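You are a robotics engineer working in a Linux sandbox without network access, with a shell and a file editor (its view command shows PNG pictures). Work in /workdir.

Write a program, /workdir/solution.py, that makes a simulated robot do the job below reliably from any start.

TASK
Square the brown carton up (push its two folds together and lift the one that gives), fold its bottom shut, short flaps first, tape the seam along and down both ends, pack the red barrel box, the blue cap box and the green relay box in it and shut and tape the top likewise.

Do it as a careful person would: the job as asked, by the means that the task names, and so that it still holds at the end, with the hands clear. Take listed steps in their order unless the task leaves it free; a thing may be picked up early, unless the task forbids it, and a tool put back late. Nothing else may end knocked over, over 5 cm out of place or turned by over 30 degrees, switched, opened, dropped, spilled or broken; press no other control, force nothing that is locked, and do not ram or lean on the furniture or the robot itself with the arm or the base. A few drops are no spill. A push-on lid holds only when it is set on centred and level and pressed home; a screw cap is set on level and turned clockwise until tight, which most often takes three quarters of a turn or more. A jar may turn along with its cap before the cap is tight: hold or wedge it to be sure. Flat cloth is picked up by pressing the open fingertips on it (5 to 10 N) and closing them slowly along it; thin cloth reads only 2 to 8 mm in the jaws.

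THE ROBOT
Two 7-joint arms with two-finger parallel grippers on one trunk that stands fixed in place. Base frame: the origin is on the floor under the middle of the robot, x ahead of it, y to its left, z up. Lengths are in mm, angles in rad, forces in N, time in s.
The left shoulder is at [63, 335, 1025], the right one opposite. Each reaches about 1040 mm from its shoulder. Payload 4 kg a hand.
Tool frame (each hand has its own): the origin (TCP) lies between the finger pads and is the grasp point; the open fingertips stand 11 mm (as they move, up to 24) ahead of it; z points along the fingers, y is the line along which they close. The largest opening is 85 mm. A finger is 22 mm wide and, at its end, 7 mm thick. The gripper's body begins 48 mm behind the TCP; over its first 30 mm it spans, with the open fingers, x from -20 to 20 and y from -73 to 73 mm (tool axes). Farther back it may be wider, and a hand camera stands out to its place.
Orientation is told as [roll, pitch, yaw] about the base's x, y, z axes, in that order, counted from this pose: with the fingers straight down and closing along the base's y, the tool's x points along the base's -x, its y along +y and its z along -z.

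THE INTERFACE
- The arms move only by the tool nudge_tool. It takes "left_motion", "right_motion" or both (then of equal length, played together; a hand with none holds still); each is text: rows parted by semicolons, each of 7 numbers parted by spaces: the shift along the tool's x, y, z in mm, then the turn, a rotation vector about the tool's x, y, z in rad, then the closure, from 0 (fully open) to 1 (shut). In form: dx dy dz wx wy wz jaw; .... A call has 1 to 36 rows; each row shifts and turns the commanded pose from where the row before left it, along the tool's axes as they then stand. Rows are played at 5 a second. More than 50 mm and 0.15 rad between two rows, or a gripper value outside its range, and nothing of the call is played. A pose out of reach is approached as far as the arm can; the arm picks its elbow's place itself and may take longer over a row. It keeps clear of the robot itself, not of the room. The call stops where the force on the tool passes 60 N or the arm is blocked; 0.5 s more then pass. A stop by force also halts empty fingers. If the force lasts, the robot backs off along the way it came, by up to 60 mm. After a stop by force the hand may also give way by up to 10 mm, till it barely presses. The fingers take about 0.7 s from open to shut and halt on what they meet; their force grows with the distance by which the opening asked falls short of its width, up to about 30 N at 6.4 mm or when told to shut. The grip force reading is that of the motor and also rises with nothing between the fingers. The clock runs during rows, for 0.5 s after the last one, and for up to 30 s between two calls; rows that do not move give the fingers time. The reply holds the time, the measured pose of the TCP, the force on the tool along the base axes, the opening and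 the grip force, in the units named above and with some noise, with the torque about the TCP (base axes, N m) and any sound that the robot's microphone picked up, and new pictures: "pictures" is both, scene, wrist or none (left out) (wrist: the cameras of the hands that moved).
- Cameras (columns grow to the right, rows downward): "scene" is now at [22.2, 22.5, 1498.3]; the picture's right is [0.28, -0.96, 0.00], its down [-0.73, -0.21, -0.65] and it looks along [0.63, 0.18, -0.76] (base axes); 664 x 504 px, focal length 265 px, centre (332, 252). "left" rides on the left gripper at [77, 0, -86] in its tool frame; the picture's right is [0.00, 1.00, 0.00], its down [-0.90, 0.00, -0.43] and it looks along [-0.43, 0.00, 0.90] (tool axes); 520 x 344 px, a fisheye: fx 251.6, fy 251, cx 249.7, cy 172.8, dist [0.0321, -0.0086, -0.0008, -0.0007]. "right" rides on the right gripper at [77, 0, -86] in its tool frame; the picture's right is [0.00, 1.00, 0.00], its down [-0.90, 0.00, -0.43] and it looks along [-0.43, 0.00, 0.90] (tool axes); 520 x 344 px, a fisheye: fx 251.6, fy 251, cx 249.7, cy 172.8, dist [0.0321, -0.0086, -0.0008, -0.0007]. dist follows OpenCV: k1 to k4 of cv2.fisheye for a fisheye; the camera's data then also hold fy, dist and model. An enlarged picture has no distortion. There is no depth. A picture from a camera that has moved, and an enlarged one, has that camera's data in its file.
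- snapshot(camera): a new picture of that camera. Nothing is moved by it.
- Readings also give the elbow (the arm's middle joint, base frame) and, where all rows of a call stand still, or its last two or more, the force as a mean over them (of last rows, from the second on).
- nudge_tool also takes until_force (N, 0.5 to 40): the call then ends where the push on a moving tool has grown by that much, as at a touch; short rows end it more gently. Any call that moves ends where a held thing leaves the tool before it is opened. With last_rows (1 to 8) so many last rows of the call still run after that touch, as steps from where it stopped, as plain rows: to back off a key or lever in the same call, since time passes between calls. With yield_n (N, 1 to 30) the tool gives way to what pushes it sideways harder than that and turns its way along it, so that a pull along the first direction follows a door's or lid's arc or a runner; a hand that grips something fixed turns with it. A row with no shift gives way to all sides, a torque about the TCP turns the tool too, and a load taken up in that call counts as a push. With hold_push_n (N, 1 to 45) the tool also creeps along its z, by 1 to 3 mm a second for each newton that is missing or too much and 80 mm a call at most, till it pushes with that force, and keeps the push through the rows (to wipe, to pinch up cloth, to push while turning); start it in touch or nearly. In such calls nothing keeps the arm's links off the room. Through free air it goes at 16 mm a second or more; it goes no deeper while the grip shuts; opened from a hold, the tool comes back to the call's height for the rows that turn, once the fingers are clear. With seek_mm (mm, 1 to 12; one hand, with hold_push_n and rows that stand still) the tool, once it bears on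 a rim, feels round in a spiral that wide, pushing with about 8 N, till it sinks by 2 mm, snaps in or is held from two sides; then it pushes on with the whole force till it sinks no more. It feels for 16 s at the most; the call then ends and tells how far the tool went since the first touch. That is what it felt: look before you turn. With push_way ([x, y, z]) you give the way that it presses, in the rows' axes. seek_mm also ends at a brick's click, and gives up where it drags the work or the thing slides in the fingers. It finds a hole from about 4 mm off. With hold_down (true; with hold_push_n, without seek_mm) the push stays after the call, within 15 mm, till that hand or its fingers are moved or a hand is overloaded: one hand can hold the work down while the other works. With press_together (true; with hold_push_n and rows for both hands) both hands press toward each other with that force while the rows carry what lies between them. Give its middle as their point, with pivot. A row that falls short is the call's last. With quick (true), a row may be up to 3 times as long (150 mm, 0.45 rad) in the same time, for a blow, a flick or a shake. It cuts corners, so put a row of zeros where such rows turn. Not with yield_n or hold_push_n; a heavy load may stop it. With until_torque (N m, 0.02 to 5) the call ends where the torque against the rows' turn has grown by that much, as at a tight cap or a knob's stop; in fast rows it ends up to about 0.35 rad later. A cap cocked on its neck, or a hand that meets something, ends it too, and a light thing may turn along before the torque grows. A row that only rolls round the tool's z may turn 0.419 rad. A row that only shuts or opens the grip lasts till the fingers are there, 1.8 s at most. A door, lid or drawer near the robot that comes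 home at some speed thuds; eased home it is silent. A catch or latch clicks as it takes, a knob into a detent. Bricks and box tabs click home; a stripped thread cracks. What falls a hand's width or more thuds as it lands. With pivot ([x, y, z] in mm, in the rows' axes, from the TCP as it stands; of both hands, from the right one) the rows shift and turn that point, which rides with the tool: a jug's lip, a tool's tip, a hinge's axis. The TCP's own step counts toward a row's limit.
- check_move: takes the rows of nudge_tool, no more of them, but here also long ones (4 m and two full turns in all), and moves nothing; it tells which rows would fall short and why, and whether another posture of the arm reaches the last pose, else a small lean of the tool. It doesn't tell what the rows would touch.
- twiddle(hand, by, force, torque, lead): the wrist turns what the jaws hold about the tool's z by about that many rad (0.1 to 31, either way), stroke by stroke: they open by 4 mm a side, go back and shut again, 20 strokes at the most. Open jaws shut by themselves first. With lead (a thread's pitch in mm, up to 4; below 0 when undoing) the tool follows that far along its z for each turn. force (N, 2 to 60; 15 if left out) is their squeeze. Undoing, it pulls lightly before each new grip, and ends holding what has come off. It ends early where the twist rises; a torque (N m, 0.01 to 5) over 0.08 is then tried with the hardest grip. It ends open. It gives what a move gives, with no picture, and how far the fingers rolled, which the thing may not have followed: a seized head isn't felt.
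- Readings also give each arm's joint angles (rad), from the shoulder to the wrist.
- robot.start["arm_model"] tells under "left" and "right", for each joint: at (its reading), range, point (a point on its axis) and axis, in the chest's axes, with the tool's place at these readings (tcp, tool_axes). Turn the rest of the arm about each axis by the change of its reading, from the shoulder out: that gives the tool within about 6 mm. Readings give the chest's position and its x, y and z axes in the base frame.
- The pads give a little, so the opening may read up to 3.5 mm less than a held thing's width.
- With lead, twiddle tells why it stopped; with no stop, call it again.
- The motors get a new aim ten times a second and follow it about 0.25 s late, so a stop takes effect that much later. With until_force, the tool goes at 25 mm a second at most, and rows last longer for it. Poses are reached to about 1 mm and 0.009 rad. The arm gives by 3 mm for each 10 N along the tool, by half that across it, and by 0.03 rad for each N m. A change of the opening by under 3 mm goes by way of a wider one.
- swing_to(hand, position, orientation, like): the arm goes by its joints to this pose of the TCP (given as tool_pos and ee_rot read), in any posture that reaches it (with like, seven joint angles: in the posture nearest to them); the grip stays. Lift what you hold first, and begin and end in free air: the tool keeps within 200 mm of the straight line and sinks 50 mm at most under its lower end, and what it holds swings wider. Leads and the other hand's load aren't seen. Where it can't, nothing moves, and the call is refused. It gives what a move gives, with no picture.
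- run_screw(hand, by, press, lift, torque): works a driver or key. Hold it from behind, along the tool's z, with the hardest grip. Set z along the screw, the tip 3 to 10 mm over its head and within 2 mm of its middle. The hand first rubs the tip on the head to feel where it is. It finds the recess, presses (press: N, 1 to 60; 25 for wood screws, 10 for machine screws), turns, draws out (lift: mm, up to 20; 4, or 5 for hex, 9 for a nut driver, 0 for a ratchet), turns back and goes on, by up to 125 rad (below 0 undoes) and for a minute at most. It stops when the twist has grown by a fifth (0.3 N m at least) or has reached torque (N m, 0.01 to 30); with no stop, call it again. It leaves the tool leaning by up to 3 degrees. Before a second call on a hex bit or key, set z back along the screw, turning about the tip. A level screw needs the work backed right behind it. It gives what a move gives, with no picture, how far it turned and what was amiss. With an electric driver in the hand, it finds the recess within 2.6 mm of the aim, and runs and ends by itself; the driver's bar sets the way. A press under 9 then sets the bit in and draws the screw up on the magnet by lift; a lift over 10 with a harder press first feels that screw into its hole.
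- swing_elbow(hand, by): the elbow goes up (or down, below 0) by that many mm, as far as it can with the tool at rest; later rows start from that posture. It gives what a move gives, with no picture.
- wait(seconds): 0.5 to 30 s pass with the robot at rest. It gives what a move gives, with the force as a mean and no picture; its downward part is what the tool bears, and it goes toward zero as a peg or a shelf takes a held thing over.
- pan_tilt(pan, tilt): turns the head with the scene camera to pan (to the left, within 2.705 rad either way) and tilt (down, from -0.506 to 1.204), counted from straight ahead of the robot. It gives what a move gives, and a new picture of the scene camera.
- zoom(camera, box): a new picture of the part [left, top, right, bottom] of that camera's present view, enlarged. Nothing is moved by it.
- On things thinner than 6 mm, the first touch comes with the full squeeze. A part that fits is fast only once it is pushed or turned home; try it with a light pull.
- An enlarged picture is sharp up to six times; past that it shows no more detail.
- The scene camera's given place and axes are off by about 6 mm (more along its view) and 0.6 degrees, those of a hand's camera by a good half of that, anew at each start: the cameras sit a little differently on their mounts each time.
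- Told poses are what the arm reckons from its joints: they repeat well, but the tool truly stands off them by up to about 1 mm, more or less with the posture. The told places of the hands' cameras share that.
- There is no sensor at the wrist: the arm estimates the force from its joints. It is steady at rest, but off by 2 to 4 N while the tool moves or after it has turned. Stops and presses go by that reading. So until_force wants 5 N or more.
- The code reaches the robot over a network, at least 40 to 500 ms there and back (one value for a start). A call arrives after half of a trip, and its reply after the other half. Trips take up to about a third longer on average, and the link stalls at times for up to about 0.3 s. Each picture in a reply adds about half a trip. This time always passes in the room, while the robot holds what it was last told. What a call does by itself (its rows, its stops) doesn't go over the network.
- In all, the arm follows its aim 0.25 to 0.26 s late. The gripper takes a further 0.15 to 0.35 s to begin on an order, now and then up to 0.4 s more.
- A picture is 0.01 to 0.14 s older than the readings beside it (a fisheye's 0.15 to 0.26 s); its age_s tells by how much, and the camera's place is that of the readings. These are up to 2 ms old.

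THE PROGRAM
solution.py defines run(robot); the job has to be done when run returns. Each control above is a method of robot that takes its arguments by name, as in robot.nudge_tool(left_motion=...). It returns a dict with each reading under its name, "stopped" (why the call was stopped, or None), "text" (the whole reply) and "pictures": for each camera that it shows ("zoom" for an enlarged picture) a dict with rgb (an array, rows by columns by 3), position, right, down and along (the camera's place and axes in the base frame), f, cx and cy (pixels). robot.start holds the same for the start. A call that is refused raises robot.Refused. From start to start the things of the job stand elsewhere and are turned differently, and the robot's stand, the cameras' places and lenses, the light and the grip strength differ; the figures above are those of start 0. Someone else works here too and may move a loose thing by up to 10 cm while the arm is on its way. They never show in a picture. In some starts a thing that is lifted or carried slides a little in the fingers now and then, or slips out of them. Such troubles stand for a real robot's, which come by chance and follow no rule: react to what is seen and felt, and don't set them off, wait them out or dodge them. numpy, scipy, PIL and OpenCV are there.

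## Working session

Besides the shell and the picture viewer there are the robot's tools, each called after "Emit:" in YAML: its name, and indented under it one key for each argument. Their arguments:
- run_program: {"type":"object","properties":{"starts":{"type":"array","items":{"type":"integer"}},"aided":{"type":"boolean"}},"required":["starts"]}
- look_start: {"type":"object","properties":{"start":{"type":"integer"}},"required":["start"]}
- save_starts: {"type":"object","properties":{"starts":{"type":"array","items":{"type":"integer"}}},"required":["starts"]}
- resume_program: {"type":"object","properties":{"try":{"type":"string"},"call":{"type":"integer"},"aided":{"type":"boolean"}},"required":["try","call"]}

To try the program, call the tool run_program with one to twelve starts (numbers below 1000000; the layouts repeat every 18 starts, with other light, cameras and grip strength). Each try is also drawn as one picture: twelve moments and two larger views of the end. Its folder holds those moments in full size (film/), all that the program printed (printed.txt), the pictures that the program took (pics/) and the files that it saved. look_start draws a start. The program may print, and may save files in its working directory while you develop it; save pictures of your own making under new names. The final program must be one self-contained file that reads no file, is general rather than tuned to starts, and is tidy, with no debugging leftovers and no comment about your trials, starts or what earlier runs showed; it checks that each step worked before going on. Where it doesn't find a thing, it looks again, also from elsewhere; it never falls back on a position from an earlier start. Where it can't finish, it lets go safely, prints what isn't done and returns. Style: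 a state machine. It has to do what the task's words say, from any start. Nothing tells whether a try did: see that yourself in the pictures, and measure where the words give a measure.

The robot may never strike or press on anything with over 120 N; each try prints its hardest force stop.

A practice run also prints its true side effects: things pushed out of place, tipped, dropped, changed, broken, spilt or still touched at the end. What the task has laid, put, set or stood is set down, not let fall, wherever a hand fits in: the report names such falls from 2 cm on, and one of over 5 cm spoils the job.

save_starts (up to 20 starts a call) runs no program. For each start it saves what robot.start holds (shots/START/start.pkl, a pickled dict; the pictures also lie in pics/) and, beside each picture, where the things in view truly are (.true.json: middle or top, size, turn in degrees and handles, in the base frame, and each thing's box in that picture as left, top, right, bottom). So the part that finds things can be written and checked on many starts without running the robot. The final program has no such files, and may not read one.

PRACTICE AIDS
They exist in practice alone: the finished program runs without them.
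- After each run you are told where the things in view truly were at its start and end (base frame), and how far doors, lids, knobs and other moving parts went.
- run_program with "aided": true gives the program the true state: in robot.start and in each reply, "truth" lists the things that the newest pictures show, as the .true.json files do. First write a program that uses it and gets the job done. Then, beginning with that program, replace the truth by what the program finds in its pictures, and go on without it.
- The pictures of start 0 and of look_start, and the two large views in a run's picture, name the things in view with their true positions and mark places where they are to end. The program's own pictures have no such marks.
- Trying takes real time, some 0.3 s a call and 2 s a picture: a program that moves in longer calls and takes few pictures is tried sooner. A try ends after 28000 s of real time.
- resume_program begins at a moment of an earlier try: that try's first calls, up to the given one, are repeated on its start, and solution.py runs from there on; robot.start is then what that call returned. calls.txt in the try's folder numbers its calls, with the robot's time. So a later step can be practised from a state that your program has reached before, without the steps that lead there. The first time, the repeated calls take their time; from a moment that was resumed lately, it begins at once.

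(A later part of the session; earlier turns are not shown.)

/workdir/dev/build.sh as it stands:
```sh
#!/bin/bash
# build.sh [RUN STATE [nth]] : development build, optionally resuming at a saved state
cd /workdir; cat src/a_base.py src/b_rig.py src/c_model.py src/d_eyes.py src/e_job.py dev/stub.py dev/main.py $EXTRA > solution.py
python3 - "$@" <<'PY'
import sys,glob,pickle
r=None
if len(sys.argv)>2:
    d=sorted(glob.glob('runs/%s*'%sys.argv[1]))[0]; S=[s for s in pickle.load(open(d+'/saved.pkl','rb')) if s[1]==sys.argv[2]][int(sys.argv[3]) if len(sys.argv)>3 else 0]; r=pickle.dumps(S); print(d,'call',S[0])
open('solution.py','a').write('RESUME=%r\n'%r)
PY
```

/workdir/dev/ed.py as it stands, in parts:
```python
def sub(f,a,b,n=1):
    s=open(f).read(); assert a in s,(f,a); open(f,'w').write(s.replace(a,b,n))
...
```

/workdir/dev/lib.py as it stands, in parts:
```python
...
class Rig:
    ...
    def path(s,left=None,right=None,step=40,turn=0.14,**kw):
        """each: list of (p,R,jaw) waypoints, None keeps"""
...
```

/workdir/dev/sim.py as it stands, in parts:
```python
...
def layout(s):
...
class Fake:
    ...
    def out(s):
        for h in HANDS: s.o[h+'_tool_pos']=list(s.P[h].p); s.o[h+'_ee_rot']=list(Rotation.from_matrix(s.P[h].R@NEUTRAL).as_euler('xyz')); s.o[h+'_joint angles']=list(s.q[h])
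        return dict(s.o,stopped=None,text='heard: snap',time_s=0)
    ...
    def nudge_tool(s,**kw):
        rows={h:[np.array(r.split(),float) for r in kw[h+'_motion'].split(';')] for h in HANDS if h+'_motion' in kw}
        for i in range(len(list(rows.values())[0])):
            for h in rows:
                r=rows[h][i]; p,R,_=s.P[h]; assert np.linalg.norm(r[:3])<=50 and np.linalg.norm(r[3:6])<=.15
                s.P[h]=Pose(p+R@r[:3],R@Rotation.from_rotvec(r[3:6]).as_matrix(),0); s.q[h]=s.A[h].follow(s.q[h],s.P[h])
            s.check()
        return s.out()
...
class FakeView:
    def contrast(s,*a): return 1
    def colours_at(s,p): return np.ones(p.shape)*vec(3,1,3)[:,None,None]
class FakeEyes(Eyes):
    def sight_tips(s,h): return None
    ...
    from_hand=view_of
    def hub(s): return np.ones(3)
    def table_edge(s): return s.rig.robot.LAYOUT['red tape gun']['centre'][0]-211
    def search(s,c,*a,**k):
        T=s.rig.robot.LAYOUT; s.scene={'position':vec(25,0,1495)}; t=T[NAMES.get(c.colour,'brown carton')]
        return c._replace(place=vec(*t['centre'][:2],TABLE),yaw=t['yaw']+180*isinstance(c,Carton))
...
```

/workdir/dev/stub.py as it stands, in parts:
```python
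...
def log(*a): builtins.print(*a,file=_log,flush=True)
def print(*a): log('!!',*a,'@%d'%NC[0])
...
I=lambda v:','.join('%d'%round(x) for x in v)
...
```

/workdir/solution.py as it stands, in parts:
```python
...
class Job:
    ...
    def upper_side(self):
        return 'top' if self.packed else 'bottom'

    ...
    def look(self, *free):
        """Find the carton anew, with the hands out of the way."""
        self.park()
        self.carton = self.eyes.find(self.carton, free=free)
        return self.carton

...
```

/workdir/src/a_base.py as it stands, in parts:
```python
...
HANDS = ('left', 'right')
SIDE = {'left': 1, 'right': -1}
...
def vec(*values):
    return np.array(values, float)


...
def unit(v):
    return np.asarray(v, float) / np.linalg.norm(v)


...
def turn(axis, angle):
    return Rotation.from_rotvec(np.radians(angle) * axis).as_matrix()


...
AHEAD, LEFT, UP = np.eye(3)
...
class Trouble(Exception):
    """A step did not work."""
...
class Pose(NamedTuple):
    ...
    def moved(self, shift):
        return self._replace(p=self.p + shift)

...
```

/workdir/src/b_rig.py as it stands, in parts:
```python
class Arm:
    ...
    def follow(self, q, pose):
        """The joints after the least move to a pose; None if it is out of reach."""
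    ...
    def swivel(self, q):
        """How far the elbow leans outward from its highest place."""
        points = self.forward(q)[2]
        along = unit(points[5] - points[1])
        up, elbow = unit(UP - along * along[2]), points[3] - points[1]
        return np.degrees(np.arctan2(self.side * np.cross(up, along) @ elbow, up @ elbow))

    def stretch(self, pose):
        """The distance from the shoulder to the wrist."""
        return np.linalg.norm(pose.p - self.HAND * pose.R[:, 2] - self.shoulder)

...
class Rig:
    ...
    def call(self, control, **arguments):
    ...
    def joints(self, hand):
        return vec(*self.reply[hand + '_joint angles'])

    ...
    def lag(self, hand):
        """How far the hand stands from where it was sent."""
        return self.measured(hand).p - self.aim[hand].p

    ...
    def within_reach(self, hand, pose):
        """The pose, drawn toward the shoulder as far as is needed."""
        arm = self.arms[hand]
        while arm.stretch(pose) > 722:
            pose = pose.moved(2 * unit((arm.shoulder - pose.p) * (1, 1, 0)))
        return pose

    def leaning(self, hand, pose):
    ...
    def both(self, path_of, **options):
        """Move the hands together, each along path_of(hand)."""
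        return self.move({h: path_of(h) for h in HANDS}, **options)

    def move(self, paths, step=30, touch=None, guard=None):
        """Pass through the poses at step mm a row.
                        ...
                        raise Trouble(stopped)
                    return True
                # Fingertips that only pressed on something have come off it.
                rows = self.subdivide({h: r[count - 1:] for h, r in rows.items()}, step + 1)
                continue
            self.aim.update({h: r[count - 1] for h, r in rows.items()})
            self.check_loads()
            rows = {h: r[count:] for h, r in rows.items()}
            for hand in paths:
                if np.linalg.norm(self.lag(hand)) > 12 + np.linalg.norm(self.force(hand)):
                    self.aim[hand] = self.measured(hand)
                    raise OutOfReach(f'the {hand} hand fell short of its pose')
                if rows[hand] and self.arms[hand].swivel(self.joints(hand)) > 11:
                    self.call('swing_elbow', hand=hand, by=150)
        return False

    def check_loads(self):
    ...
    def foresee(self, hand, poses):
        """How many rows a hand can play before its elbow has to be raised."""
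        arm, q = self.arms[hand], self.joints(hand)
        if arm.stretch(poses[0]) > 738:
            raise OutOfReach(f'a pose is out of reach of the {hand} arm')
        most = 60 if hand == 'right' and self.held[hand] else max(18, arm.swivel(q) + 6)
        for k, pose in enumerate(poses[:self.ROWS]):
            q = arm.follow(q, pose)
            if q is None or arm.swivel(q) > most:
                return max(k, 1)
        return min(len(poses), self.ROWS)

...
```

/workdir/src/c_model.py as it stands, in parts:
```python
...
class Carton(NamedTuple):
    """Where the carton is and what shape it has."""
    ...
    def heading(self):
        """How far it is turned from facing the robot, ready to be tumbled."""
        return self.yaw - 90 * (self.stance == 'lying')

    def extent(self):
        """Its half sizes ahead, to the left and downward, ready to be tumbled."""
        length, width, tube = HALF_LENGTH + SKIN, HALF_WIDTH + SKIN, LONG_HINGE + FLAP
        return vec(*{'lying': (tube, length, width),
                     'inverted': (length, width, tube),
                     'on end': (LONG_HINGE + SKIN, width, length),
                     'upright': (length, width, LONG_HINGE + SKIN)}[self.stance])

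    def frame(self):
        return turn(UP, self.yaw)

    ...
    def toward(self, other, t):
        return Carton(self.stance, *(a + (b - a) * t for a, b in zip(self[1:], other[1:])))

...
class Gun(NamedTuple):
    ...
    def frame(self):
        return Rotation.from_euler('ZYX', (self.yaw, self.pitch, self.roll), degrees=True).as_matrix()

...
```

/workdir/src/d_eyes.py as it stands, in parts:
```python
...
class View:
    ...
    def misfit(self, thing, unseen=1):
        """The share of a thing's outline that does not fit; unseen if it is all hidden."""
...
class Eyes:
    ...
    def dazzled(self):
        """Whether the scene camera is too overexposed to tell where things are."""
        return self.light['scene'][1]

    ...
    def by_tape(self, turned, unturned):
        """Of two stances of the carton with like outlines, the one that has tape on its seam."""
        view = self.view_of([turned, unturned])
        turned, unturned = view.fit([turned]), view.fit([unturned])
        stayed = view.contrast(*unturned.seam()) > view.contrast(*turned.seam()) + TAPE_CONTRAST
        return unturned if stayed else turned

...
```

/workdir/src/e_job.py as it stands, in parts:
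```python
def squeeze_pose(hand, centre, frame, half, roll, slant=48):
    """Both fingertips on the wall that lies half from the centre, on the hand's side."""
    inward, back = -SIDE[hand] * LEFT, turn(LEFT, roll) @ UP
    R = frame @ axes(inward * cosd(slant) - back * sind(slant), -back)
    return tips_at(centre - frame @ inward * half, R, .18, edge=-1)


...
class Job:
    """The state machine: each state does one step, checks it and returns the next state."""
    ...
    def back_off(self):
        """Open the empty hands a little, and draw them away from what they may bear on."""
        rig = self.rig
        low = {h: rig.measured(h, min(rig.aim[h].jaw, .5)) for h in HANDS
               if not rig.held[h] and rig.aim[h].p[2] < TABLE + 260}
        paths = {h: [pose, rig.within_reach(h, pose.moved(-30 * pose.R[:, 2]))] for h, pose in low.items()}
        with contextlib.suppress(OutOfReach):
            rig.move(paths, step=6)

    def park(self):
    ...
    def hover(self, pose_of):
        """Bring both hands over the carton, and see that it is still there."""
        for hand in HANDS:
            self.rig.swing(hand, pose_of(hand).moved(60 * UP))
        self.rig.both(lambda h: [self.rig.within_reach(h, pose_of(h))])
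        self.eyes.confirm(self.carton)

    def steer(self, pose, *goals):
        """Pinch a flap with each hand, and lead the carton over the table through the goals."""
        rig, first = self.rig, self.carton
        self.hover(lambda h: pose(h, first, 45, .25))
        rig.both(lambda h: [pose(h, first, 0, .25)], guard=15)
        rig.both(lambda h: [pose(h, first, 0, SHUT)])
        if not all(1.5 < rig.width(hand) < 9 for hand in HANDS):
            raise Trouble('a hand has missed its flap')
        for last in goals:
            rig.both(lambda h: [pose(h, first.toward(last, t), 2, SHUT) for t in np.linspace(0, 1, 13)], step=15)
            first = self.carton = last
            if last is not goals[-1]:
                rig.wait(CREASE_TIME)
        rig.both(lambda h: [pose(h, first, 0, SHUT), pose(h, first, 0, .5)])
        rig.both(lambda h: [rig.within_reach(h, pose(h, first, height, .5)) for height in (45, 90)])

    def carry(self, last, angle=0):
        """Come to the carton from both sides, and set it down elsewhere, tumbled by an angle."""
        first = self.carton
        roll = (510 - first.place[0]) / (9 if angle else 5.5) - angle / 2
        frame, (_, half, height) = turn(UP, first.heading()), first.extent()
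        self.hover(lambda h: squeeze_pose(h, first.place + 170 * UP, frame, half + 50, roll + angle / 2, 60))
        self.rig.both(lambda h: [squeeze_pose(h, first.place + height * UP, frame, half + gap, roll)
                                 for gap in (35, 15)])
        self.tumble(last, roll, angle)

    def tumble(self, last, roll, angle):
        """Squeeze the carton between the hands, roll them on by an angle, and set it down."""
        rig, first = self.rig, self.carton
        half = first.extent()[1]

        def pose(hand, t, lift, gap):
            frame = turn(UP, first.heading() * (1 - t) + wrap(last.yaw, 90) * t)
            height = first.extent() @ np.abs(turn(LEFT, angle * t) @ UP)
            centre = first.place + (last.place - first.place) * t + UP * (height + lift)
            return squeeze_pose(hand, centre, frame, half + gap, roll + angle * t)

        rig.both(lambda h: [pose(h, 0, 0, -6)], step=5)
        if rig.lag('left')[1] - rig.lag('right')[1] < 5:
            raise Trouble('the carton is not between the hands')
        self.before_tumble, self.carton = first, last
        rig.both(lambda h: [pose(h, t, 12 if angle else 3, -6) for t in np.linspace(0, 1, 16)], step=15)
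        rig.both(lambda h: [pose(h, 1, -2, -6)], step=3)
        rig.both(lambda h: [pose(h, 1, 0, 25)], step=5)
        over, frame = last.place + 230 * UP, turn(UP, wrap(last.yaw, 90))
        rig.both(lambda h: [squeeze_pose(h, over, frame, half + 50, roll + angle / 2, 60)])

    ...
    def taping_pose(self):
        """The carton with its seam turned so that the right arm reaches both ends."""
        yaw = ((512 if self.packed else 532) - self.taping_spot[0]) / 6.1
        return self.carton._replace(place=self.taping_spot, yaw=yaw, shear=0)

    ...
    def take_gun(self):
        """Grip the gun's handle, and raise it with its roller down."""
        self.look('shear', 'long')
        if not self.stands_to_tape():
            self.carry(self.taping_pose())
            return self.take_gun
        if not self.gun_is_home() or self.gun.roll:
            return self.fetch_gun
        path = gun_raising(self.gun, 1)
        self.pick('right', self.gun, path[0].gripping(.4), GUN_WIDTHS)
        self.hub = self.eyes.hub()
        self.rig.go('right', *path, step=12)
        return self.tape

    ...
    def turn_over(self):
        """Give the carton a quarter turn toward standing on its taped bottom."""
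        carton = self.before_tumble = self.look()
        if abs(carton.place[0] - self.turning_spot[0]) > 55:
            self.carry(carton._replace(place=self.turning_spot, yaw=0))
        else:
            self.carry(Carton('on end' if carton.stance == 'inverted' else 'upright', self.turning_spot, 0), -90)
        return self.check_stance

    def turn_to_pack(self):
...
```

```bash
cd /workdir && nproc && timeout 500 python3 dev/sim.py 14 7 10 2>&1 | tail -20; sed -n '/^class Eyes/,$p' src/d_eyes.py
```

```text
2
14 n1/0 FAIL survey TypeError("'NoneType' object is not subscriptable") line [237] 
7 n1/0 FAIL survey TypeError("'NoneType' object is not subscriptable") line [237] 
10 n1/0 FAIL survey TypeError("'NoneType' object is not subscriptable") line [237] 
class Eyes:
    """Finds things on the table, and checks the work."""

    WORST_FIT = .24
    # The fingers, body and camera of a hand, in the tool's axes.
    HAND = (corners((-15, 15), (-58, 58), (-30, 27)), corners((-26, 26), (-77, 77), (-100, -20)),
            corners((-62, 62), (-47, 47), (-135, -60)), corners((30, 105), (-40, 40), (-135, -72)))

    def __init__(self, rig):
        self.rig = rig
        self.offset = np.zeros(6)  # of the scene camera on its mount
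        self.light = {camera: light_in(picture) for camera, picture in rig.reply['pictures'].items()}
        self.camera = self.picture = None  # the camera in use, and its whole picture
        self.known = {}  # the carton and the gun, by colour
        self.drawings = []
        self.lenience = 0  # grows with each search in vain

    def use(self, camera, reply):
        self.camera, self.picture = camera, reply['pictures'][camera]
        self.light[camera] = light_in(self.picture)

    def dazzled(self):
        """Whether the scene camera is too overexposed to tell where things are."""
        return self.light['scene'][1]

    def turn_head(self, pan):
        self.use('scene', self.rig.call('pan_tilt', pan=pan, tilt=.9))

    @contextlib.contextmanager
    def head_turned(self, pan):
        try:
            yield self.turn_head(pan)
        finally:
            if pan:
                self.turn_head(0)

    @contextlib.contextmanager
    def hand_raised(self, hand):
        """Use the camera of a hand, from high over the table."""
        parked = self.rig.aim[hand]
        self.rig.swing(hand, Pose(vec(430, 200 * SIDE[hand], TABLE + 470), axes(.36 * AHEAD - UP, AHEAD), 0))
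        try:
            yield self.use(hand, self.rig.call('snapshot', camera=hand))
        finally:
            self.turn_head(0)
            self.rig.swing(hand, parked)

    def view(self, camera, picture):
        return View(picture, self.light[camera], self.offset * (camera == 'scene'))

    def overview(self):
        return self.view(self.camera, self.picture)

    def enlarged(self, camera, box):
        return self.view(camera, self.rig.call('zoom', camera=camera, box=box)['pictures']['zoom'])

    def zoom(self, points, margin):
        """An enlarged view of these points and so many millimetres around them."""
        whole = self.overview()
        size, pixels = vec(*whole.clear.shape[::-1]), whole.project(points)
        low, high = pixels.min(axis=0), pixels.max(axis=0)
        half = size / 2 * np.clip(max((high - low + 2 * margin * whole.scale(points[0])) / size), 1 / 6, .9)
        middle = np.clip((low + high) / 2, half, size - half)
        return self.enlarged(self.camera, np.r_[middle - half, middle + half].tolist())

    def from_hand(self, hand):
        return self.enlarged(hand, [20, 5, 480, 339])

    def screened(self, view, colour):
        """The view, less the arms and the known things of other colours."""
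        solids = [solid for other in self.known.values() if other.colour != colour
                  for solid in other.solids(view.eye)]
        hidden = cv2.dilate(view.draw(solids + self.drawings), disc(2))
        for hand in set(HANDS) - {self.camera}:
            p, R, joints, _ = self.rig.arms[hand].forward(self.rig.joints(hand))
            hidden |= view.draw([p + part @ R.T for part in self.HAND])
            chain = [joints[1], joints[3], joints[5], p - 150 * R[:, 2]]
            for point in np.vstack(np.linspace(chain[:-1], chain[1:], 12)):
                cv2.circle(hidden, np.int32(view.project(point)).tolist(), round(56 * view.scale(point)), 1, -1)
        view.clear = 1 - hidden
        return view

    def points_of(self, things):
        eye = vec(*self.picture['position'])
        return np.vstack([solid for thing in things for solid in thing.solids(eye)])

    def view_of(self, things):
        return self.screened(self.zoom(self.points_of(things), 35), things[0].colour)

    def measure(self, guesses, free=()):
        """The thing near the guesses, or None if it is not there."""
        for _ in range(2):
            view = self.view_of(guesses)
            thing = view.fit(guesses, free)
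            if distance(thing, guesses[0]) < 20:
                break
            guesses = [thing]
        if view.misfit(thing) > self.WORST_FIT + self.lenience or not on_table(thing.place):
            return None
        if not isinstance(thing, Box):
            self.known[thing.colour] = thing
        return thing

    def examine(self, spot, guesses, free):
        """The thing that lies turned any way near a spot, or None."""
        radius = 1.2 * np.linalg.norm(self.points_of(guesses[:1]) - guesses[0].place, axis=1).max() + 20
        view = self.screened(self.zoom(spot[None], radius), guesses[0].colour)
        thing = view.fit_near(spot, radius, guesses, free)
        return self.measure([thing], free) if view.misfit(thing) < 2 * self.WORST_FIT else None

    def search(self, *guesses, free=()):
        """Look for a thing all over the table: with the head turned several ways, then from each empty hand."""
        hands = HANDS[::-1] if isinstance(guesses[0], Gun) else HANDS
        lookouts = [self.head_turned(pan) for pan in (0, .45, -.45) if not self.dazzled()]
        lookouts += [self.hand_raised(hand) for hand in hands if not self.rig.held[hand]]
        for lookout in lookouts:
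            with lookout:
                for spot in self.screened(self.overview(), guesses[0].colour).patches(guesses[0].colour):
                    if thing := self.examine(spot, guesses, free):
                        return thing
        self.lenience = min(self.lenience + .04, self.WORST_FIT / 2)
        raise Trouble(f'the {guesses[0].name} is not to be seen')

    def find(self, *guesses, free=()):
        """Look for a thing where it should be, and else all over the table."""
        near = None if self.dazzled() else self.measure(guesses, free)
        return near or self.search(*guesses, free=free)

    def confirm(self, thing):
        """Make sure that nobody has moved a thing while the hands came near."""
        if self.dazzled():
            return
        view = self.view_of([thing])
        seen, misfit = view.fit([thing]), view.misfit(thing, unseen=0)
        shifted = distance(seen, thing) > 6 or abs(seen.yaw - thing.yaw) > 6
        if misfit > 1.5 * self.WORST_FIT or shifted and misfit > view.misfit(seen, unseen=0) + .02:
            raise Trouble(f'the {thing.name} has moved')

    def by_tape(self, turned, unturned):
        """Of two stances of the carton with like outlines, the one that has tape on its seam."""
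        view = self.view_of([turned, unturned])
        turned, unturned = view.fit([turned]), view.fit([unturned])
        stayed = view.contrast(*unturned.seam()) > view.contrast(*turned.seam()) + TAPE_CONTRAST
        return unturned if stayed else turned

    def note_drawings(self):
        """Remember the brown drawings on the leaflet, not to take them for the carton."""
        view = self.screened(self.zoom(corners((650, 950), (-400, 300), (TABLE, TABLE + 150)), 0), None)
        mask = cv2.dilate(view.mask('brown'), disc(2))
        patches = [np.array([view.lift(pixel, TABLE + 80) for pixel in cv2.convexHull(outline)[:, 0]])
                   for outline in outlines_of(mask)]
        self.drawings = [patch for patch in patches if patch[:, 0].min() > 600]

    def table_edge(self):
        """How far ahead the table begins: the sharpest step from dark to bright."""
        xs = np.arange(200., 600.)
        grid = corners(xs, np.arange(-400, 401, 10), (TABLE,)).reshape(len(xs), -1, 3)
        level = np.log(self.overview().colours_at(grid).mean(axis=2) + .05)
        return xs[4 + np.argmax(np.median(level[8:] - level[:-8], axis=1))]

    def sight_tips(self, hand):
        """A view of the shut fingertips against the carton, their place and their pixel."""
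        pose = self.rig.measured(hand)
        tip = pose.p + reach_of_tips(SHUT) * pose.R[:, 2]
        view = self.zoom(tip[None], 60)
        pixel, scale = view.project(tip), view.scale(tip)
        fingers = corners((-10.5, 10.5), (-6, 6), (-40, -1)), corners((-7, 7), (-12.5, 12.5), (-60, -5))
        low, high = np.int32(pixel - vec(22, 16) * scale), np.int32(pixel + vec(22, 16) * scale)
        pattern = view.draw([tip + part @ pose.R.T for part in fingers])[low[1]:high[1], low[0]:high[0]]
        warmth = view.rgb[..., 0] - view.rgb[..., 2]
        grey = np.uint8(warmth < .25 * np.percentile(warmth, 80))
        error, _, found, _ = cv2.minMaxLoc(cv2.matchTemplate(grey, pattern, cv2.TM_SQDIFF))
        if error < .14 * pattern.size and np.linalg.norm(found - low) < 45 * scale:
            return view, tip, pixel + found - low
        return None

    def calibrate(self, sightings):
        """Find how the scene camera sits on its mount from where it shows the fingertips."""
        if len(sightings) < 4 and not self.dazzled():
            raise Trouble('the fingertips are not to be seen')

        def residuals(offset):
            errors = [offset / (6, 6, 9, .6, .6, .6)]
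            for view, tip, pixel in sightings:
                view.correct(offset)
                errors.append((view.project(tip) - pixel) / view.scale(tip) / .7)
            return np.concatenate(errors)

        self.offset = least_squares(residuals, self.offset, loss='soft_l1', f_scale=2).x

    def hub(self):
        """Where the right hand's camera shows the red hub of the gun that it holds."""
        mask = cv2.morphologyEx(self.from_hand('right').mask('red'), cv2.MORPH_OPEN, disc(4))
        largest = [cv2.convexHull(outline) for outline in sorted(outlines_of(mask), key=cv2.contourArea)[-1:]]
        return cv2.drawContours(np.zeros_like(mask), largest, -1, 1, cv2.FILLED)
```

```bash
cd /workdir && python3 - <<'E'
s=open('dev/sim.py').read()
s=s.replace("s.scene={'position':vec(25,0,1495)}","s.picture={'position':vec(25,0,1495)}")
s=s.replace("    def contrast(s,*a): return 1\n","    def contrast(s,*a): return 1\n    def misfit(s,t): return t.shear\n")
s=s.replace("    def hub(s): return np.ones(3)\n","    def hub(s): return np.ones(3)\n    def by_tape(s,a,b): return a\n    def dazzled(s): return False\n")
s=s.replace("s.q[h]=s.A[h].follow(s.q[h],s.P[h])\n","s.q[h]=s.A[h].follow(s.q[h],s.P[h]); assert s.q[h] is not None,'short %s %.0f'%(h,s.A[h].stretch(s.P[h]))\n")
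open('dev/sim.py','w').write(s)
E
time timeout 550 python3 dev/sim.py 2>&1 | tail -20
```

```text
0 n36/11  lim6r=0(lay_gun_down:570) gap=-2(fold_long:408) leaf=18(tape:535)
1 n38/9  lim6r=0(lay_gun_down:568) gap=-2(fold_long:408) leaf=7(tape:535) handle_x=44(tape:524)
2 n36/11  lim6r=0(lay_gun_down:570) gap=-2(fold_long:408)
3 n36/10  lim6r=0(lay_gun_down:568) gap=-2(fold_long:408)
4 n36/12  lim6r=0(lay_gun_down:568) gap=-2(fold_long:408) leaf=14(tape:535)
5 n38/10  lim6r=0(lay_gun_down:568) gap=-2(fold_long:408) leaf=20(tape:535) handle_x=44(tape:524)
6 n36/12  lim6r=0(lay_gun_down:568) gap=-2(fold_long:408) leaf=13(tape:535)
7 n38/9  j6l=1(fold_long:413) lim6r=0(tape:535) gap=-2(fold_long:408) handle_x=12(tape:524)
8 n37/9  j6l=4(take_box:204) lim6r=0(lay_gun_down:568) gap=-2(fold_long:408) wall=27(survey:136) leaf=7(tape:535) handle_x=44(tape:524)
9 n36/10  lim6r=0(lay_gun_down:568) gap=-2(fold_long:408)
10 n36/16  lim6r=0(lay_gun_down:570) gap=-2(fold_long:408)
11 n36/12  lim6r=0(lay_gun_down:568) gap=-2(fold_long:408)
12 n36/10  lim6r=0(lay_gun_down:568) gap=-2(fold_long:408)
13 n36/12  lim6r=0(lay_gun_down:568) gap=-2(fold_long:408) leaf=13(tape:535)
14 n38/9  j6l=1(fold_long:413) lim6r=0(tape:535) gap=-2(fold_long:408) leaf=3(tape:535) handle_x=12(tape:524)
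15 n36/13  lim6r=0(lay_gun_down:568) gap=-2(fold_long:408)
16 n36/11  lim6r=0(lay_gun_down:568) gap=-2(fold_long:408)
17 n36/10  lim6r=0(lay_gun_down:568) gap=-2(fold_long:408)
real	0m31.350s
user	1m0.713s
sys	0m0.120s
```

```bash
cd /workdir && cat > dev/sim2.py <<'E'
"""offline kinematic run with the carton knocked askew before a state: python3 dev/sim2.py STATE packed N [layouts]"""
import sys,copy; sys.path.insert(0,'/workdir/dev')
from sim import *
STATE,PACKED,N=sys.argv[1],int(sys.argv[2]),int(sys.argv[3]); AMP=float(os.environ.get('AMP',50))
def one(n):
    f=Fake(n); job=f.job=Job(f); state=job.survey; rng=np.random.default_rng(n); out=[]
    while not(state.__name__==STATE and bool(job.packed)==bool(PACKED)): job.visits[state]+=1; state=state()
    keep=copy.deepcopy((f.q,f.P,job.rig.aim,job.carton,job.to_do,job.packed,job.loose,job.gun))
    for k in range(N):
        f.q,f.P,job.rig.aim,job.carton,job.to_do,job.packed,job.loose,job.gun=copy.deepcopy(keep); job.rig.reply.update(f.out()); job.rig.held={h:None for h in HANDS}; f.m={}; msg=''; seq=[]; state=getattr(job,STATE)
        d=rng.uniform(-1,1,3)*(AMP,AMP*1.5,AMP*.45); c=job.carton=job.carton._replace(place=job.carton.place+vec(*d[:2],0),yaw=job.carton.yaw+d[2])
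        try:
            while state and (state.__name__==STATE or len(seq)<2): f.state=state.__name__; seq.append(f.state); state=state(); assert len(seq)<9
        except Exception as e: msg='FAIL %s %r line %s'%(f.state,e,[t.lineno for t in traceback.extract_tb(e.__traceback__) if 'e_job' in t.filename])
        lim=dict(j6l=0,j6r=0,far=10,near=15,table=35,gap=10,wall=30,leaf=0,handle_x=0,lim6r=-1)
        s=msg+' '.join('%s=%.0f(%s)'%(k,*v) for k,v in f.m.items() if v[0]<lim.get(k,5))
        if s: out.append('  %d (%.0f,%.0f,%.0f) %s'%(n,*c.place[:2],c.yaw,s))
    return '%d: %d of %d flagged\n'%(n,len(out),N)+'\n'.join(out[:4])
if __name__=='__main__':
    import multiprocessing as mp
    for r in mp.Pool(2).imap(one,[int(a) for a in sys.argv[4:]] or range(18)): print(r.strip(),flush=True)
E
python3 - <<'E'
import sys; sys.path.insert(0,'/workdir/dev')
from sim import *
print([(n,*map(round,layout(n)['red tape gun']['centre'][:2])) for n in range(18)])
E
time timeout 550 python3 dev/sim2.py take_gun 1 20 14 7 1 8 0 10 2>&1 | tail -40
```

```text
[(0, 609, -331), (1, 509, -331), (2, 609, -331), (3, 559, -431), (4, 559, -431), (5, 509, -431), (6, 559, -381), (7, 459, -431), (8, 509, -331), (9, 559, -431), (10, 659, -381), (11, 559, -331), (12, 559, -431), (13, 559, -381), (14, 459, -431), (15, 609, -381), (16, 559, -381), (17, 559, -431)]
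14: 7 of 20 flagged
  14 (406,-106,32) near=15(take_gun:173)
  14 (416,-47,44) FAIL take_gun AssertionError('short left 232') line [501, 173]near=10(take_gun:173)
  14 (398,-135,37) near=6(take_gun:173)
  14 (340,-37,30) FAIL take_gun AssertionError('short left 232') line [501, 173]near=3(take_gun:173)
7: 9 of 20 flagged
  7 (386,-25,35) FAIL take_gun AssertionError('short left 226') line [501, 173]near=1(take_gun:173)
  7 (346,-115,40) FAIL take_gun AssertionError('short left 230') line [501, 173]near=5(take_gun:173)
  7 (324,-37,36) FAIL take_gun AssertionError('short left 222') line [501, 173]near=1(take_gun:148)
  7 (378,-11,36) FAIL take_gun AssertionError('short left 232') line [501, 173]near=8(take_gun:173)
1: 5 of 20 flagged
  1 (401,-48,36) FAIL take_gun AssertionError('short left 235') line [501, 173]near=8(take_gun:173)
  1 (401,-97,36) FAIL take_gun AssertionError('short left 235') line [501, 173]near=3(take_gun:173)
  1 (451,-29,33) near=4(take_gun:173)
  1 (379,-25,30) FAIL take_gun AssertionError('short left 237') line [501, 173]near=5(take_gun:173)
8: 2 of 20 flagged
  8 (433,-24,33) FAIL take_gun AssertionError('short left 240') line [501, 173]near=4(take_gun:173)
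  8 (419,-13,31) near=0(take_gun:173)
0: 1 of 20 flagged
  0 (567,1,-24) j6r=-107(take_gun:196) lim7r=0(take_gun:173)
10: 0 of 20 flagged
real	0m18.109s
user	0m34.676s
sys	0m0.072s
```

```bash
cd /workdir && cat dev/ed.py && python3 - <<'E'
import sys; sys.path.insert(0,'dev')
from ed import *
sub(J,'''        first = self.carton
        roll = (510 - first.place[0]) / (9 if angle else 5.5) - angle / 2
        frame, (_, half, height) = turn(UP, first.heading()), first.extent()
        self.hover(lambda h: squeeze_pose(h, first.place + 170 * UP, frame, half + 50, roll + angle / 2, 60))
        self.rig.both(lambda h: [squeeze_pose(h, first.place + height * UP, frame, half + gap, roll)
                                 for gap in (35, 15)])
        self.tumble(last, roll, angle)

    def tumble(self, last, roll, angle):
''','''        first = self.carton
        roll = (510 - first.place[0]) / 9 - angle / 2
        frame, (_, half, height) = turn(UP, first.heading()), first.extent()
        self.hover(lambda h: squeeze_pose(h, first.place + 170 * UP, frame, half + 50, roll + angle / 2, 60))
        self.rig.both(lambda h: [squeeze_pose(h, first.place + height * UP, frame, half + gap, roll)
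                                 for gap in (35, 15)])
        self.tumble(last, roll, angle)

    def slide(self, last):
        """Take the folded carton between the hands, and slide it over the table."""
        rig, first = self.rig, self.carton
        middle, (_, half, height) = first.toward(last, .4), first.extent()

        def pose(hand, carton, gap, lift=0):
            roll = np.clip((510 - middle.place[0]) / 5.5 + SIDE[hand] * middle.yaw, -45, 45)
            return squeeze_pose(hand, carton.place + (height + lift) * UP, carton.frame(), half + gap, roll, 60)

        self.hover(lambda h: pose(h, first, 45, 170 - height))
        rig.both(lambda h: [pose(h, first, gap) for gap in (30, 15)])
        self.squeeze(lambda h: pose(h, first, -7))
        self.carton = last
        rig.both(lambda h: [pose(h, first.toward(last, t), -7, 3) for t in np.linspace(0, 1, 16)], step=15)
        rig.both(lambda h: [pose(h, last, -7, -2), pose(h, last, 25)], step=5)
        rig.both(lambda h: [pose(h, last, 45, 230 - height)])

    def squeeze(self, pose_of):
        self.rig.both(lambda h: [pose_of(h)], step=5)
        if self.rig.lag('left')[1] - self.rig.lag('right')[1] < 5:
            raise Trouble('the carton is not between the hands')

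    def tumble(self, last, roll, angle):
''')
sub(J,'''        rig.both(lambda h: [pose(h, 0, 0, -6)], step=5)
        if rig.lag('left')[1] - rig.lag('right')[1] < 5:
            raise Trouble('the carton is not between the hands')
''','''        self.squeeze(lambda h: pose(h, 0, 0, -6))
''')
sub(J,"12 if angle else 3, -6","12, -6")
sub(J,"self.carry(self.taping_pose())","self.slide(self.taping_pose())")
s=open(J).read()
a=s.index("    def carry(self"); b=s.index("    def slide(self")
s=s[:a]+s[b:]
open(J,'w').write(s)
sub(J,'''            self.carry(carton._replace(place=self.turning_spot, yaw=0))
        else:
            self.carry(Carton('on end' if carton.stance == 'inverted' else 'upright', self.turning_spot, 0), -90)
        return self.check_stance
''','''            self.slide(carton._replace(place=self.turning_spot, yaw=0))
            return self.check_stance
        place, frame, (_, half, height) = carton.place, carton.frame(), carton.extent()
        roll = (510 - place[0]) / 9 + 45
        self.hover(lambda h: squeeze_pose(h, place + 170 * UP, frame, half + 50, roll - 45, 60))
        self.rig.both(lambda h: [squeeze_pose(h, place + height * UP, frame, half + gap, roll) for gap in (35, 15)])
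        self.tumble(Carton('on end' if carton.stance == 'inverted' else 'upright', self.turning_spot, 0), roll, -90)
        return self.check_stance
''')
sub(B,'''        """The pose, drawn toward the shoulder as far as is needed."""
        arm = self.arms[hand]
        while arm.stretch(pose) > 722:
            pose = pose.moved(2 * unit((arm.shoulder - pose.p) * (1, 1, 0)))
        return pose
''','''        """The pose, shifted toward the shoulder or away from it as far as is needed."""
        arm = self.arms[hand]
        while arm.stretch(pose) > 722:
            pose = pose.moved(2 * unit((arm.shoulder - pose.p) * (1, 1, 0)))
        while arm.stretch(pose) < 250:
            pose = pose.moved(2 * AHEAD)
        return pose
''')
sub(B,'''                if rows[hand] and self.arms[hand].swivel(self.joints(hand)) > 11:
                    self.call('swing_elbow', hand=hand, by=150)
        return False
''','''                if rows[hand]:
                    self.raise_elbow(hand)
        return False

    def raise_elbow(self, hand):
        if self.arms[hand].swivel(self.joints(hand)) > 11:
            self.call('swing_elbow', hand=hand, by=150)
''')
sub(B,"        if arm.stretch(poses[0]) > 738:","        if not 237 < arm.stretch(poses[0]) < 738:")
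sub(J,'''        with contextlib.suppress(OutOfReach):
            rig.move(paths, step=6)
''','''        for hand in paths:
            rig.raise_elbow(hand)
        with contextlib.suppress(OutOfReach):
            rig.move(paths, step=6)
''')
E
grep -n "wrap(last.yaw\|heading" src/*.py; grep -n "yaw" src/d_eyes.py
time timeout 550 python3 dev/sim2.py take_gun 1 30 14 7 1 8 0 10 2>&1 | tail -40
```

```text
def sub(f,a,b,n=1):
    s=open(f).read(); assert a in s,(f,a); open(f,'w').write(s.replace(a,b,n))
A='/workdir/src/a_base.py'; B='/workdir/src/b_rig.py'; M='/workdir/src/c_model.py'; E='/workdir/src/d_eyes.py'; J='/workdir/src/e_job.py'; S='/workdir/dev/stub.py'
src/c_model.py:25:    def heading(self):
src/e_job.py:197:            frame = turn(UP, first.heading() * (1 - t) + wrap(last.yaw, 90) * t)
src/e_job.py:207:        over, frame = last.place + 230 * UP, turn(UP, wrap(last.yaw, 90))
src/e_job.py:284:        place, frame = flat.place, turn(UP, flat.heading())
114:        """Vary the place, yaw and free fields of the best guesses till an outline covers its colour."""
119:            turned = {name: getattr(thing, name) + step for name, step in zip(('yaw', *free), steps[2:])}
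148:        return self.fit([centred(guess._replace(yaw=guess.yaw + angle)) for guess in guesses for angle in turns], free)
292:        shifted = distance(seen, thing) > 6 or abs(seen.yaw - thing.yaw) > 6
14: 2 of 30 flagged
  14 (370,-73,45) near=10(take_gun:179)
  14 (323,-138,44) near=3(take_gun:179)
7: 1 of 30 flagged
  7 (324,-37,36) near=11(take_gun:179)
1: 0 of 30 flagged
8: 0 of 30 flagged
0: 0 of 30 flagged
10: 0 of 30 flagged
real	0m34.177s
user	1m5.739s
sys	0m0.147s
```

```bash
cd /workdir && sed -n 108,150p src/d_eyes.py; timeout 250 python3 dev/sim2.py take_gun 0 30 14 7 1 0 10 2>&1 | tail -30;  timeout 250 python3 dev/sim2.py turn_over 0 30 14 7 1 3 0 10 2>&1 | tail -40; python3 dev/sim.py | grep -c FAIL
```

```text
            around &= 1 - self.draw([thing.point(GUN_PLATE)])
        wrong = np.sum(around * (evidence > 0) + (inside - .8 * core) * (evidence < 0))
        doubt = 30 * scale ** 2 + .02 * np.sum(inside * (evidence == 0))
        return (wrong + unseen * doubt) / (np.sum((inside - .8 * core) * self.clear) + doubt)

    def fit(self, guesses, free=()):
        """Vary the place, yaw and free fields of the best guesses till an outline covers its colour."""
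        scale = self.scale(guesses[0].place)
        evidence = cv2.GaussianBlur(self.evidence(guesses[0]), (0, 0), max(1, 1.5 * scale))

        def varied(thing, steps):
            turned = {name: getattr(thing, name) + step for name, step in zip(('yaw', *free), steps[2:])}
            return thing._replace(place=thing.place + vec(*steps[:2], 0), **turned)

        def loss(thing):
            return -np.vdot(evidence, np.float32(self.shape(thing))) / scale ** 2

        def refined(thing):
            for size in (12, -3):
                simplex = size * np.eye(len(free) + 4)[:, 1:]
                thing = varied(thing, minimize(
                    lambda steps: loss(varied(thing, steps)) + np.linalg.norm(steps), simplex[0],
                    method='Nelder-Mead', options={'initial_simplex': simplex, 'xatol': .3, 'fatol': 20}).x)
            return thing

        return min(map(refined, sorted(guesses, key=loss)[:6]), key=loss)

    def fit_near(self, spot, radius, guesses, free=()):
        """Fit the guesses, turned any way, to what has their colour within a radius of a spot."""
        def middle_of(mask):
            moments = cv2.moments(mask)
            return self.lift(vec(moments['m10'], moments['m01']) / max(moments['m00'], 1), spot[2])

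        def centred(thing):
            thing = thing._replace(place=vec(*spot[:2], thing.place[2]))
            return thing._replace(place=thing.place + middle - middle_of(self.shape(thing)))

        ring = spot + radius * np.array([(cosd(a), sind(a), 0) for a in range(0, 360, 30)])
        middle = middle_of(self.mask(guesses[0].colour) & self.draw([ring]))
        turns = range(-75, 91, 15) if isinstance(guesses[0], Carton) else range(-170, 181, 10)
        return self.fit([centred(guess._replace(yaw=guess.yaw + angle)) for guess in guesses for angle in turns], free)

    def contrast(self, first, last, across):
14: 3 of 30 flagged
  14 (330,-42,39) near=6(take_gun:179)
  14 (370,-73,48) near=2(take_gun:179)
  14 (323,-138,47) FAIL take_gun AssertionError('short left 243') line [513, 179]near=9(take_gun:150)
7: 2 of 30 flagged
  7 (324,-37,39) near=1(take_gun:179)
  7 (338,-120,43) near=13(take_gun:150)
1: 0 of 30 flagged
0: 0 of 30 flagged
10: 0 of 30 flagged
14: 3 of 30 flagged
  14 (330,-42,39) near=4(turn_over:179)
  14 (370,-73,48) near=2(turn_over:179)
  14 (323,-138,47) FAIL turn_over AssertionError('short left 243') line [616, 179]near=9(turn_over:150)
7: 2 of 30 flagged
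  7 (324,-37,39) FAIL turn_over AssertionError('short left 239') line [616, 179]near=1(turn_over:179)
  7 (338,-120,43) near=13(turn_over:150)
1: 4 of 30 flagged
  1 (456,-60,20) FAIL turn_over AssertionError('short right 684') line [621]
  1 (462,-58,22) FAIL turn_over AssertionError('short right 697') line [621]
  1 (456,12,25) FAIL turn_over AssertionError('short right 715') line [621]
  1 (456,-112,33) FAIL turn_over AssertionError('short right 696') line [621]
3: 8 of 30 flagged
  3 (471,-136,20) FAIL turn_over AssertionError('short right 698') line [621]
  3 (466,-72,20) FAIL turn_over AssertionError('short right 693') line [621]
  3 (519,-117,16) FAIL turn_over AssertionError('short right 713') line [621]
  3 (500,-155,19) FAIL turn_over AssertionError('short right 696') line [621]
0: 15 of 30 flagged
  0 (537,-81,-19) FAIL turn_over OutOfReach('a pose is out of reach of the left arm') line [621]lim6l=0(turn_over:621) far=3(turn_over:621)
  0 (475,1,20) FAIL turn_over AssertionError('short right 702') line [621]
  0 (567,1,-21) FAIL turn_over OutOfReach('a pose is out of reach of the left arm') line [621]
  0 (559,-116,12) FAIL turn_over AssertionError('short right 720') line [621]
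10: 22 of 30 flagged
  10 (619,-129,8) FAIL turn_over OutOfReach('a pose is out of reach of the right arm') line [621]
  10 (538,-83,-23) FAIL turn_over OutOfReach('a pose is out of reach of the left arm') line [621]lim6l=4(turn_over:621) far=4(turn_over:621)
  10 (592,-34,-10) lim6l=2(turn_over:621) far=3(turn_over:621)
  10 (619,-36,-14) FAIL turn_over OutOfReach('a pose is out of reach of the left arm') line [621]
0
```

```bash
cd /workdir && python3 - <<'E'
import sys; sys.path.insert(0,'dev')
from ed import *
sub(J,"SIDE[hand] * middle.yaw, -45, 45)","SIDE[hand] * first.yaw, -50, 50)")
sub(J,"middle, (_, half, height) = first.toward(last, .4), first.extent()","_, half, height = first.extent()")
sub(J,"(510 - middle.place[0])","(510 - first.place[0])")
sub(J,"half + gap, roll, 60)","half + gap, roll, 57)")
sub(J,"        if abs(carton.place[0] - self.turning_spot[0]) > 55:","        if not -55 < carton.place[0] - self.turning_spot[0] < 18 or abs(carton.yaw) > 14:")
E
timeout 250 python3 dev/sim2.py take_gun 0 30 14 7 1 0 10 2>&1 | tail -30;  timeout 250 python3 dev/sim2.py turn_over 0 30 14 7 1 3 0 10 2>&1 | tail -40; python3 dev/sim.py | grep -c FAIL
```

```text
14: 4 of 30 flagged
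  14 (330,-42,39) near=1(take_gun:179)
  14 (370,-73,48) FAIL take_gun AssertionError('short left 241') line [513, 179]near=6(take_gun:150)
  14 (338,-152,45) near=7(take_gun:179)
  14 (323,-138,47) FAIL take_gun OutOfReach('a pose is out of reach of the left arm') line [513, 179]near=6(take_gun:150)
7: 4 of 30 flagged
  7 (346,-115,43) near=8(take_gun:179)
  7 (324,-37,39) FAIL take_gun OutOfReach('a pose is out of reach of the left arm') line [513, 179]near=1(take_gun:179)
  7 (338,-120,43) near=4(take_gun:179)
  7 (363,-145,47) near=10(take_gun:150)
1: 0 of 30 flagged
0: 0 of 30 flagged
10: 0 of 30 flagged
14: 4 of 30 flagged
  14 (330,-42,39) near=1(turn_over:179)
  14 (370,-73,48) FAIL turn_over AssertionError('short left 241') line [616, 179]near=6(turn_over:150)
  14 (338,-152,45) lim6l=4(turn_over:184) near=7(turn_over:179)
  14 (323,-138,47) FAIL turn_over OutOfReach('a pose is out of reach of the left arm') line [616, 179]near=6(turn_over:150)
7: 4 of 30 flagged
  7 (346,-115,43) near=8(turn_over:179)
  7 (324,-37,39) FAIL turn_over OutOfReach('a pose is out of reach of the left arm') line [616, 179]near=1(turn_over:179)
  7 (338,-120,43) near=4(turn_over:179)
  7 (363,-145,47) lim6l=5(turn_over:184) near=10(turn_over:150)
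1: 10 of 30 flagged
  1 (393,-82,29) lim6l=0(turn_over:184)
  1 (401,-48,40) lim6l=0(turn_over:184)
  1 (401,-97,39) lim6l=0(turn_over:184)
  1 (451,-29,37) lim6l=5(turn_over:184)
3: 0 of 30 flagged
0: 0 of 30 flagged
10: 1 of 30 flagged
  10 (567,-74,-12) lim6l=0(turn_over:621) far=1(turn_over:621)
0
```

```bash
cd /workdir && python3 - <<'E'
import sys; sys.path.insert(0,'dev')
from ed import *
sub(J,"SIDE[hand] * first.yaw, -50, 50)","SIDE[hand] * middle.yaw, -50, 50)")
sub(J,"        _, half, height = first.extent()","        middle, (_, half, height) = first.toward(last, .3), first.extent()")
sub(J,"(510 - first.place[0])","(510 - middle.place[0])")
sub(J,"half + gap, roll, 57)","half + gap, roll, 60)")
sub(J,'''        self.hover(lambda h: pose(h, first, 45, 170 - height))
        rig.both(lambda h: [pose(h, first, gap) for gap in (30, 15)])
''','''        self.hover(lambda h: pose(h, first, 40, 170 - height))
        rig.both(lambda h: [rig.within_reach(h, pose(h, first, gap)) for gap in (25, 12)])
''')
E
timeout 250 python3 dev/sim2.py take_gun 0 30 14 7 1 0 10 2>&1 | tail -30;  timeout 250 python3 dev/sim2.py turn_over 0 30 14 7 1 3 0 10 2>&1 | tail -40; timeout 250 python3 dev/sim2.py take_gun 1 30 14 7 1 0 10 2>&1 | tail -30; python3 dev/sim.py | grep -c FAIL
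```

```text
14: 2 of 30 flagged
  14 (370,-73,48) near=8(take_gun:179)
  14 (323,-138,47) near=7(take_gun:179)
7: 1 of 30 flagged
  7 (324,-37,39) near=8(take_gun:150)
1: 0 of 30 flagged
0: 0 of 30 flagged
10: 0 of 30 flagged
14: 4 of 30 flagged
  14 (330,-42,39) lim6l=4(turn_over:184)
  14 (370,-73,48) lim6l=3(turn_over:184) near=8(turn_over:179)
  14 (338,-152,45) lim6l=1(turn_over:184)
  14 (323,-138,47) lim6l=1(turn_over:184) near=7(turn_over:179)
7: 5 of 30 flagged
  7 (346,-115,43) lim6l=2(turn_over:184)
  7 (324,-37,39) lim6l=4(turn_over:184) near=8(turn_over:150)
  7 (360,-159,41) lim6l=5(turn_over:184)
  7 (338,-120,43) lim6l=2(turn_over:184)
1: 0 of 30 flagged
3: 0 of 30 flagged
0: 0 of 30 flagged
10: 1 of 30 flagged
  10 (567,-74,-12) lim6l=0(turn_over:621) far=1(turn_over:621)
14: 1 of 30 flagged
  14 (323,-138,44) near=6(take_gun:179)
7: 0 of 30 flagged
1: 0 of 30 flagged
0: 0 of 30 flagged
10: 0 of 30 flagged
0
```

```bash
cd /workdir && cat > dev/x_knock.py <<'E'

# practice only: the robot itself sets the carton askew, then has to find and restore it
import random
KN=set()
def _knock(name):
    f=getattr(Job,name)
    @functools.wraps(f)
    def g(job):
        key=(name,job.upper_side())
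        if key not in KN:
            KN.add(key); c=job.look('shear','long'); near=c.place[0]<480
            d=vec(random.uniform(-30,10) if near else random.uniform(-50,10),random.uniform(-20,60),0); a=random.uniform(7,18)*(1 if near else random.choice((-1,1)))
            log('  KNOCK',I([*(c.place+d)[:2],c.yaw+a])); job.slide(c._replace(place=c.place+d,yaw=c.yaw+a)); job.carton=c
        return f(job)
    setattr(Job,name,g)
_knock('take_gun'); _knock('turn_over')
E
EXTRA=dev/x_knock.py dev/build.sh && python3 -c "import ast;ast.parse(open('solution.py').read())"; cat dev/logs.py
```

```text
import sys,glob,re
R=sorted(glob.glob('/workdir/runs/*')); pre=sys.argv[1] if len(sys.argv)>1 else R[-1].split('/')[-1][:3]
AB=dict(survey='sv',lay_out='lo',square='sq',check_stance='cs',true_up='tu',fold_short='fs',turn_to_tape='tt',fold_long='fl',take_gun='tg',tape='T',lay_gun_down='lg',inspect_tape='it',turn_over='to',turn_to_pack='tp',take_box='tb',pack_box='pb',fetch_gun='fg',recover='rec',make_room='mr')
for d in R:
    if not d.split('/')[-1].startswith(pre): continue
    out=[]
    for l in open(d+'/log.txt'):
        w=l.split()
        if w[0]=='==': out.append(AB.get(w[1],w[1]))
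        elif len(sys.argv)<3 and (re.fullmatch(r'H\d',w[0]) or w[0]=='!!' and w[2]=='stopped' or w[:3]==['SEE','m','lying'] and len(out)==1): pass
        elif w[0] not in('see','cal') or len(sys.argv)>2: out.append(' '.join(w) if len(w)==1 else '['+' '.join(w).replace('stopped in ','').replace('the force on the tool','F').replace(' hand','')[:90]+']')
    print(d.split('/')[-1],' '.join(out).replace('sv lo lo sq cs tu tu fs tt fl tg T','A').replace('to cs to cs tp tb pb tb pb mr tb pb tb fs tt fl tg T','B')[:9999 if len(sys.argv)>2 else 1300])
```

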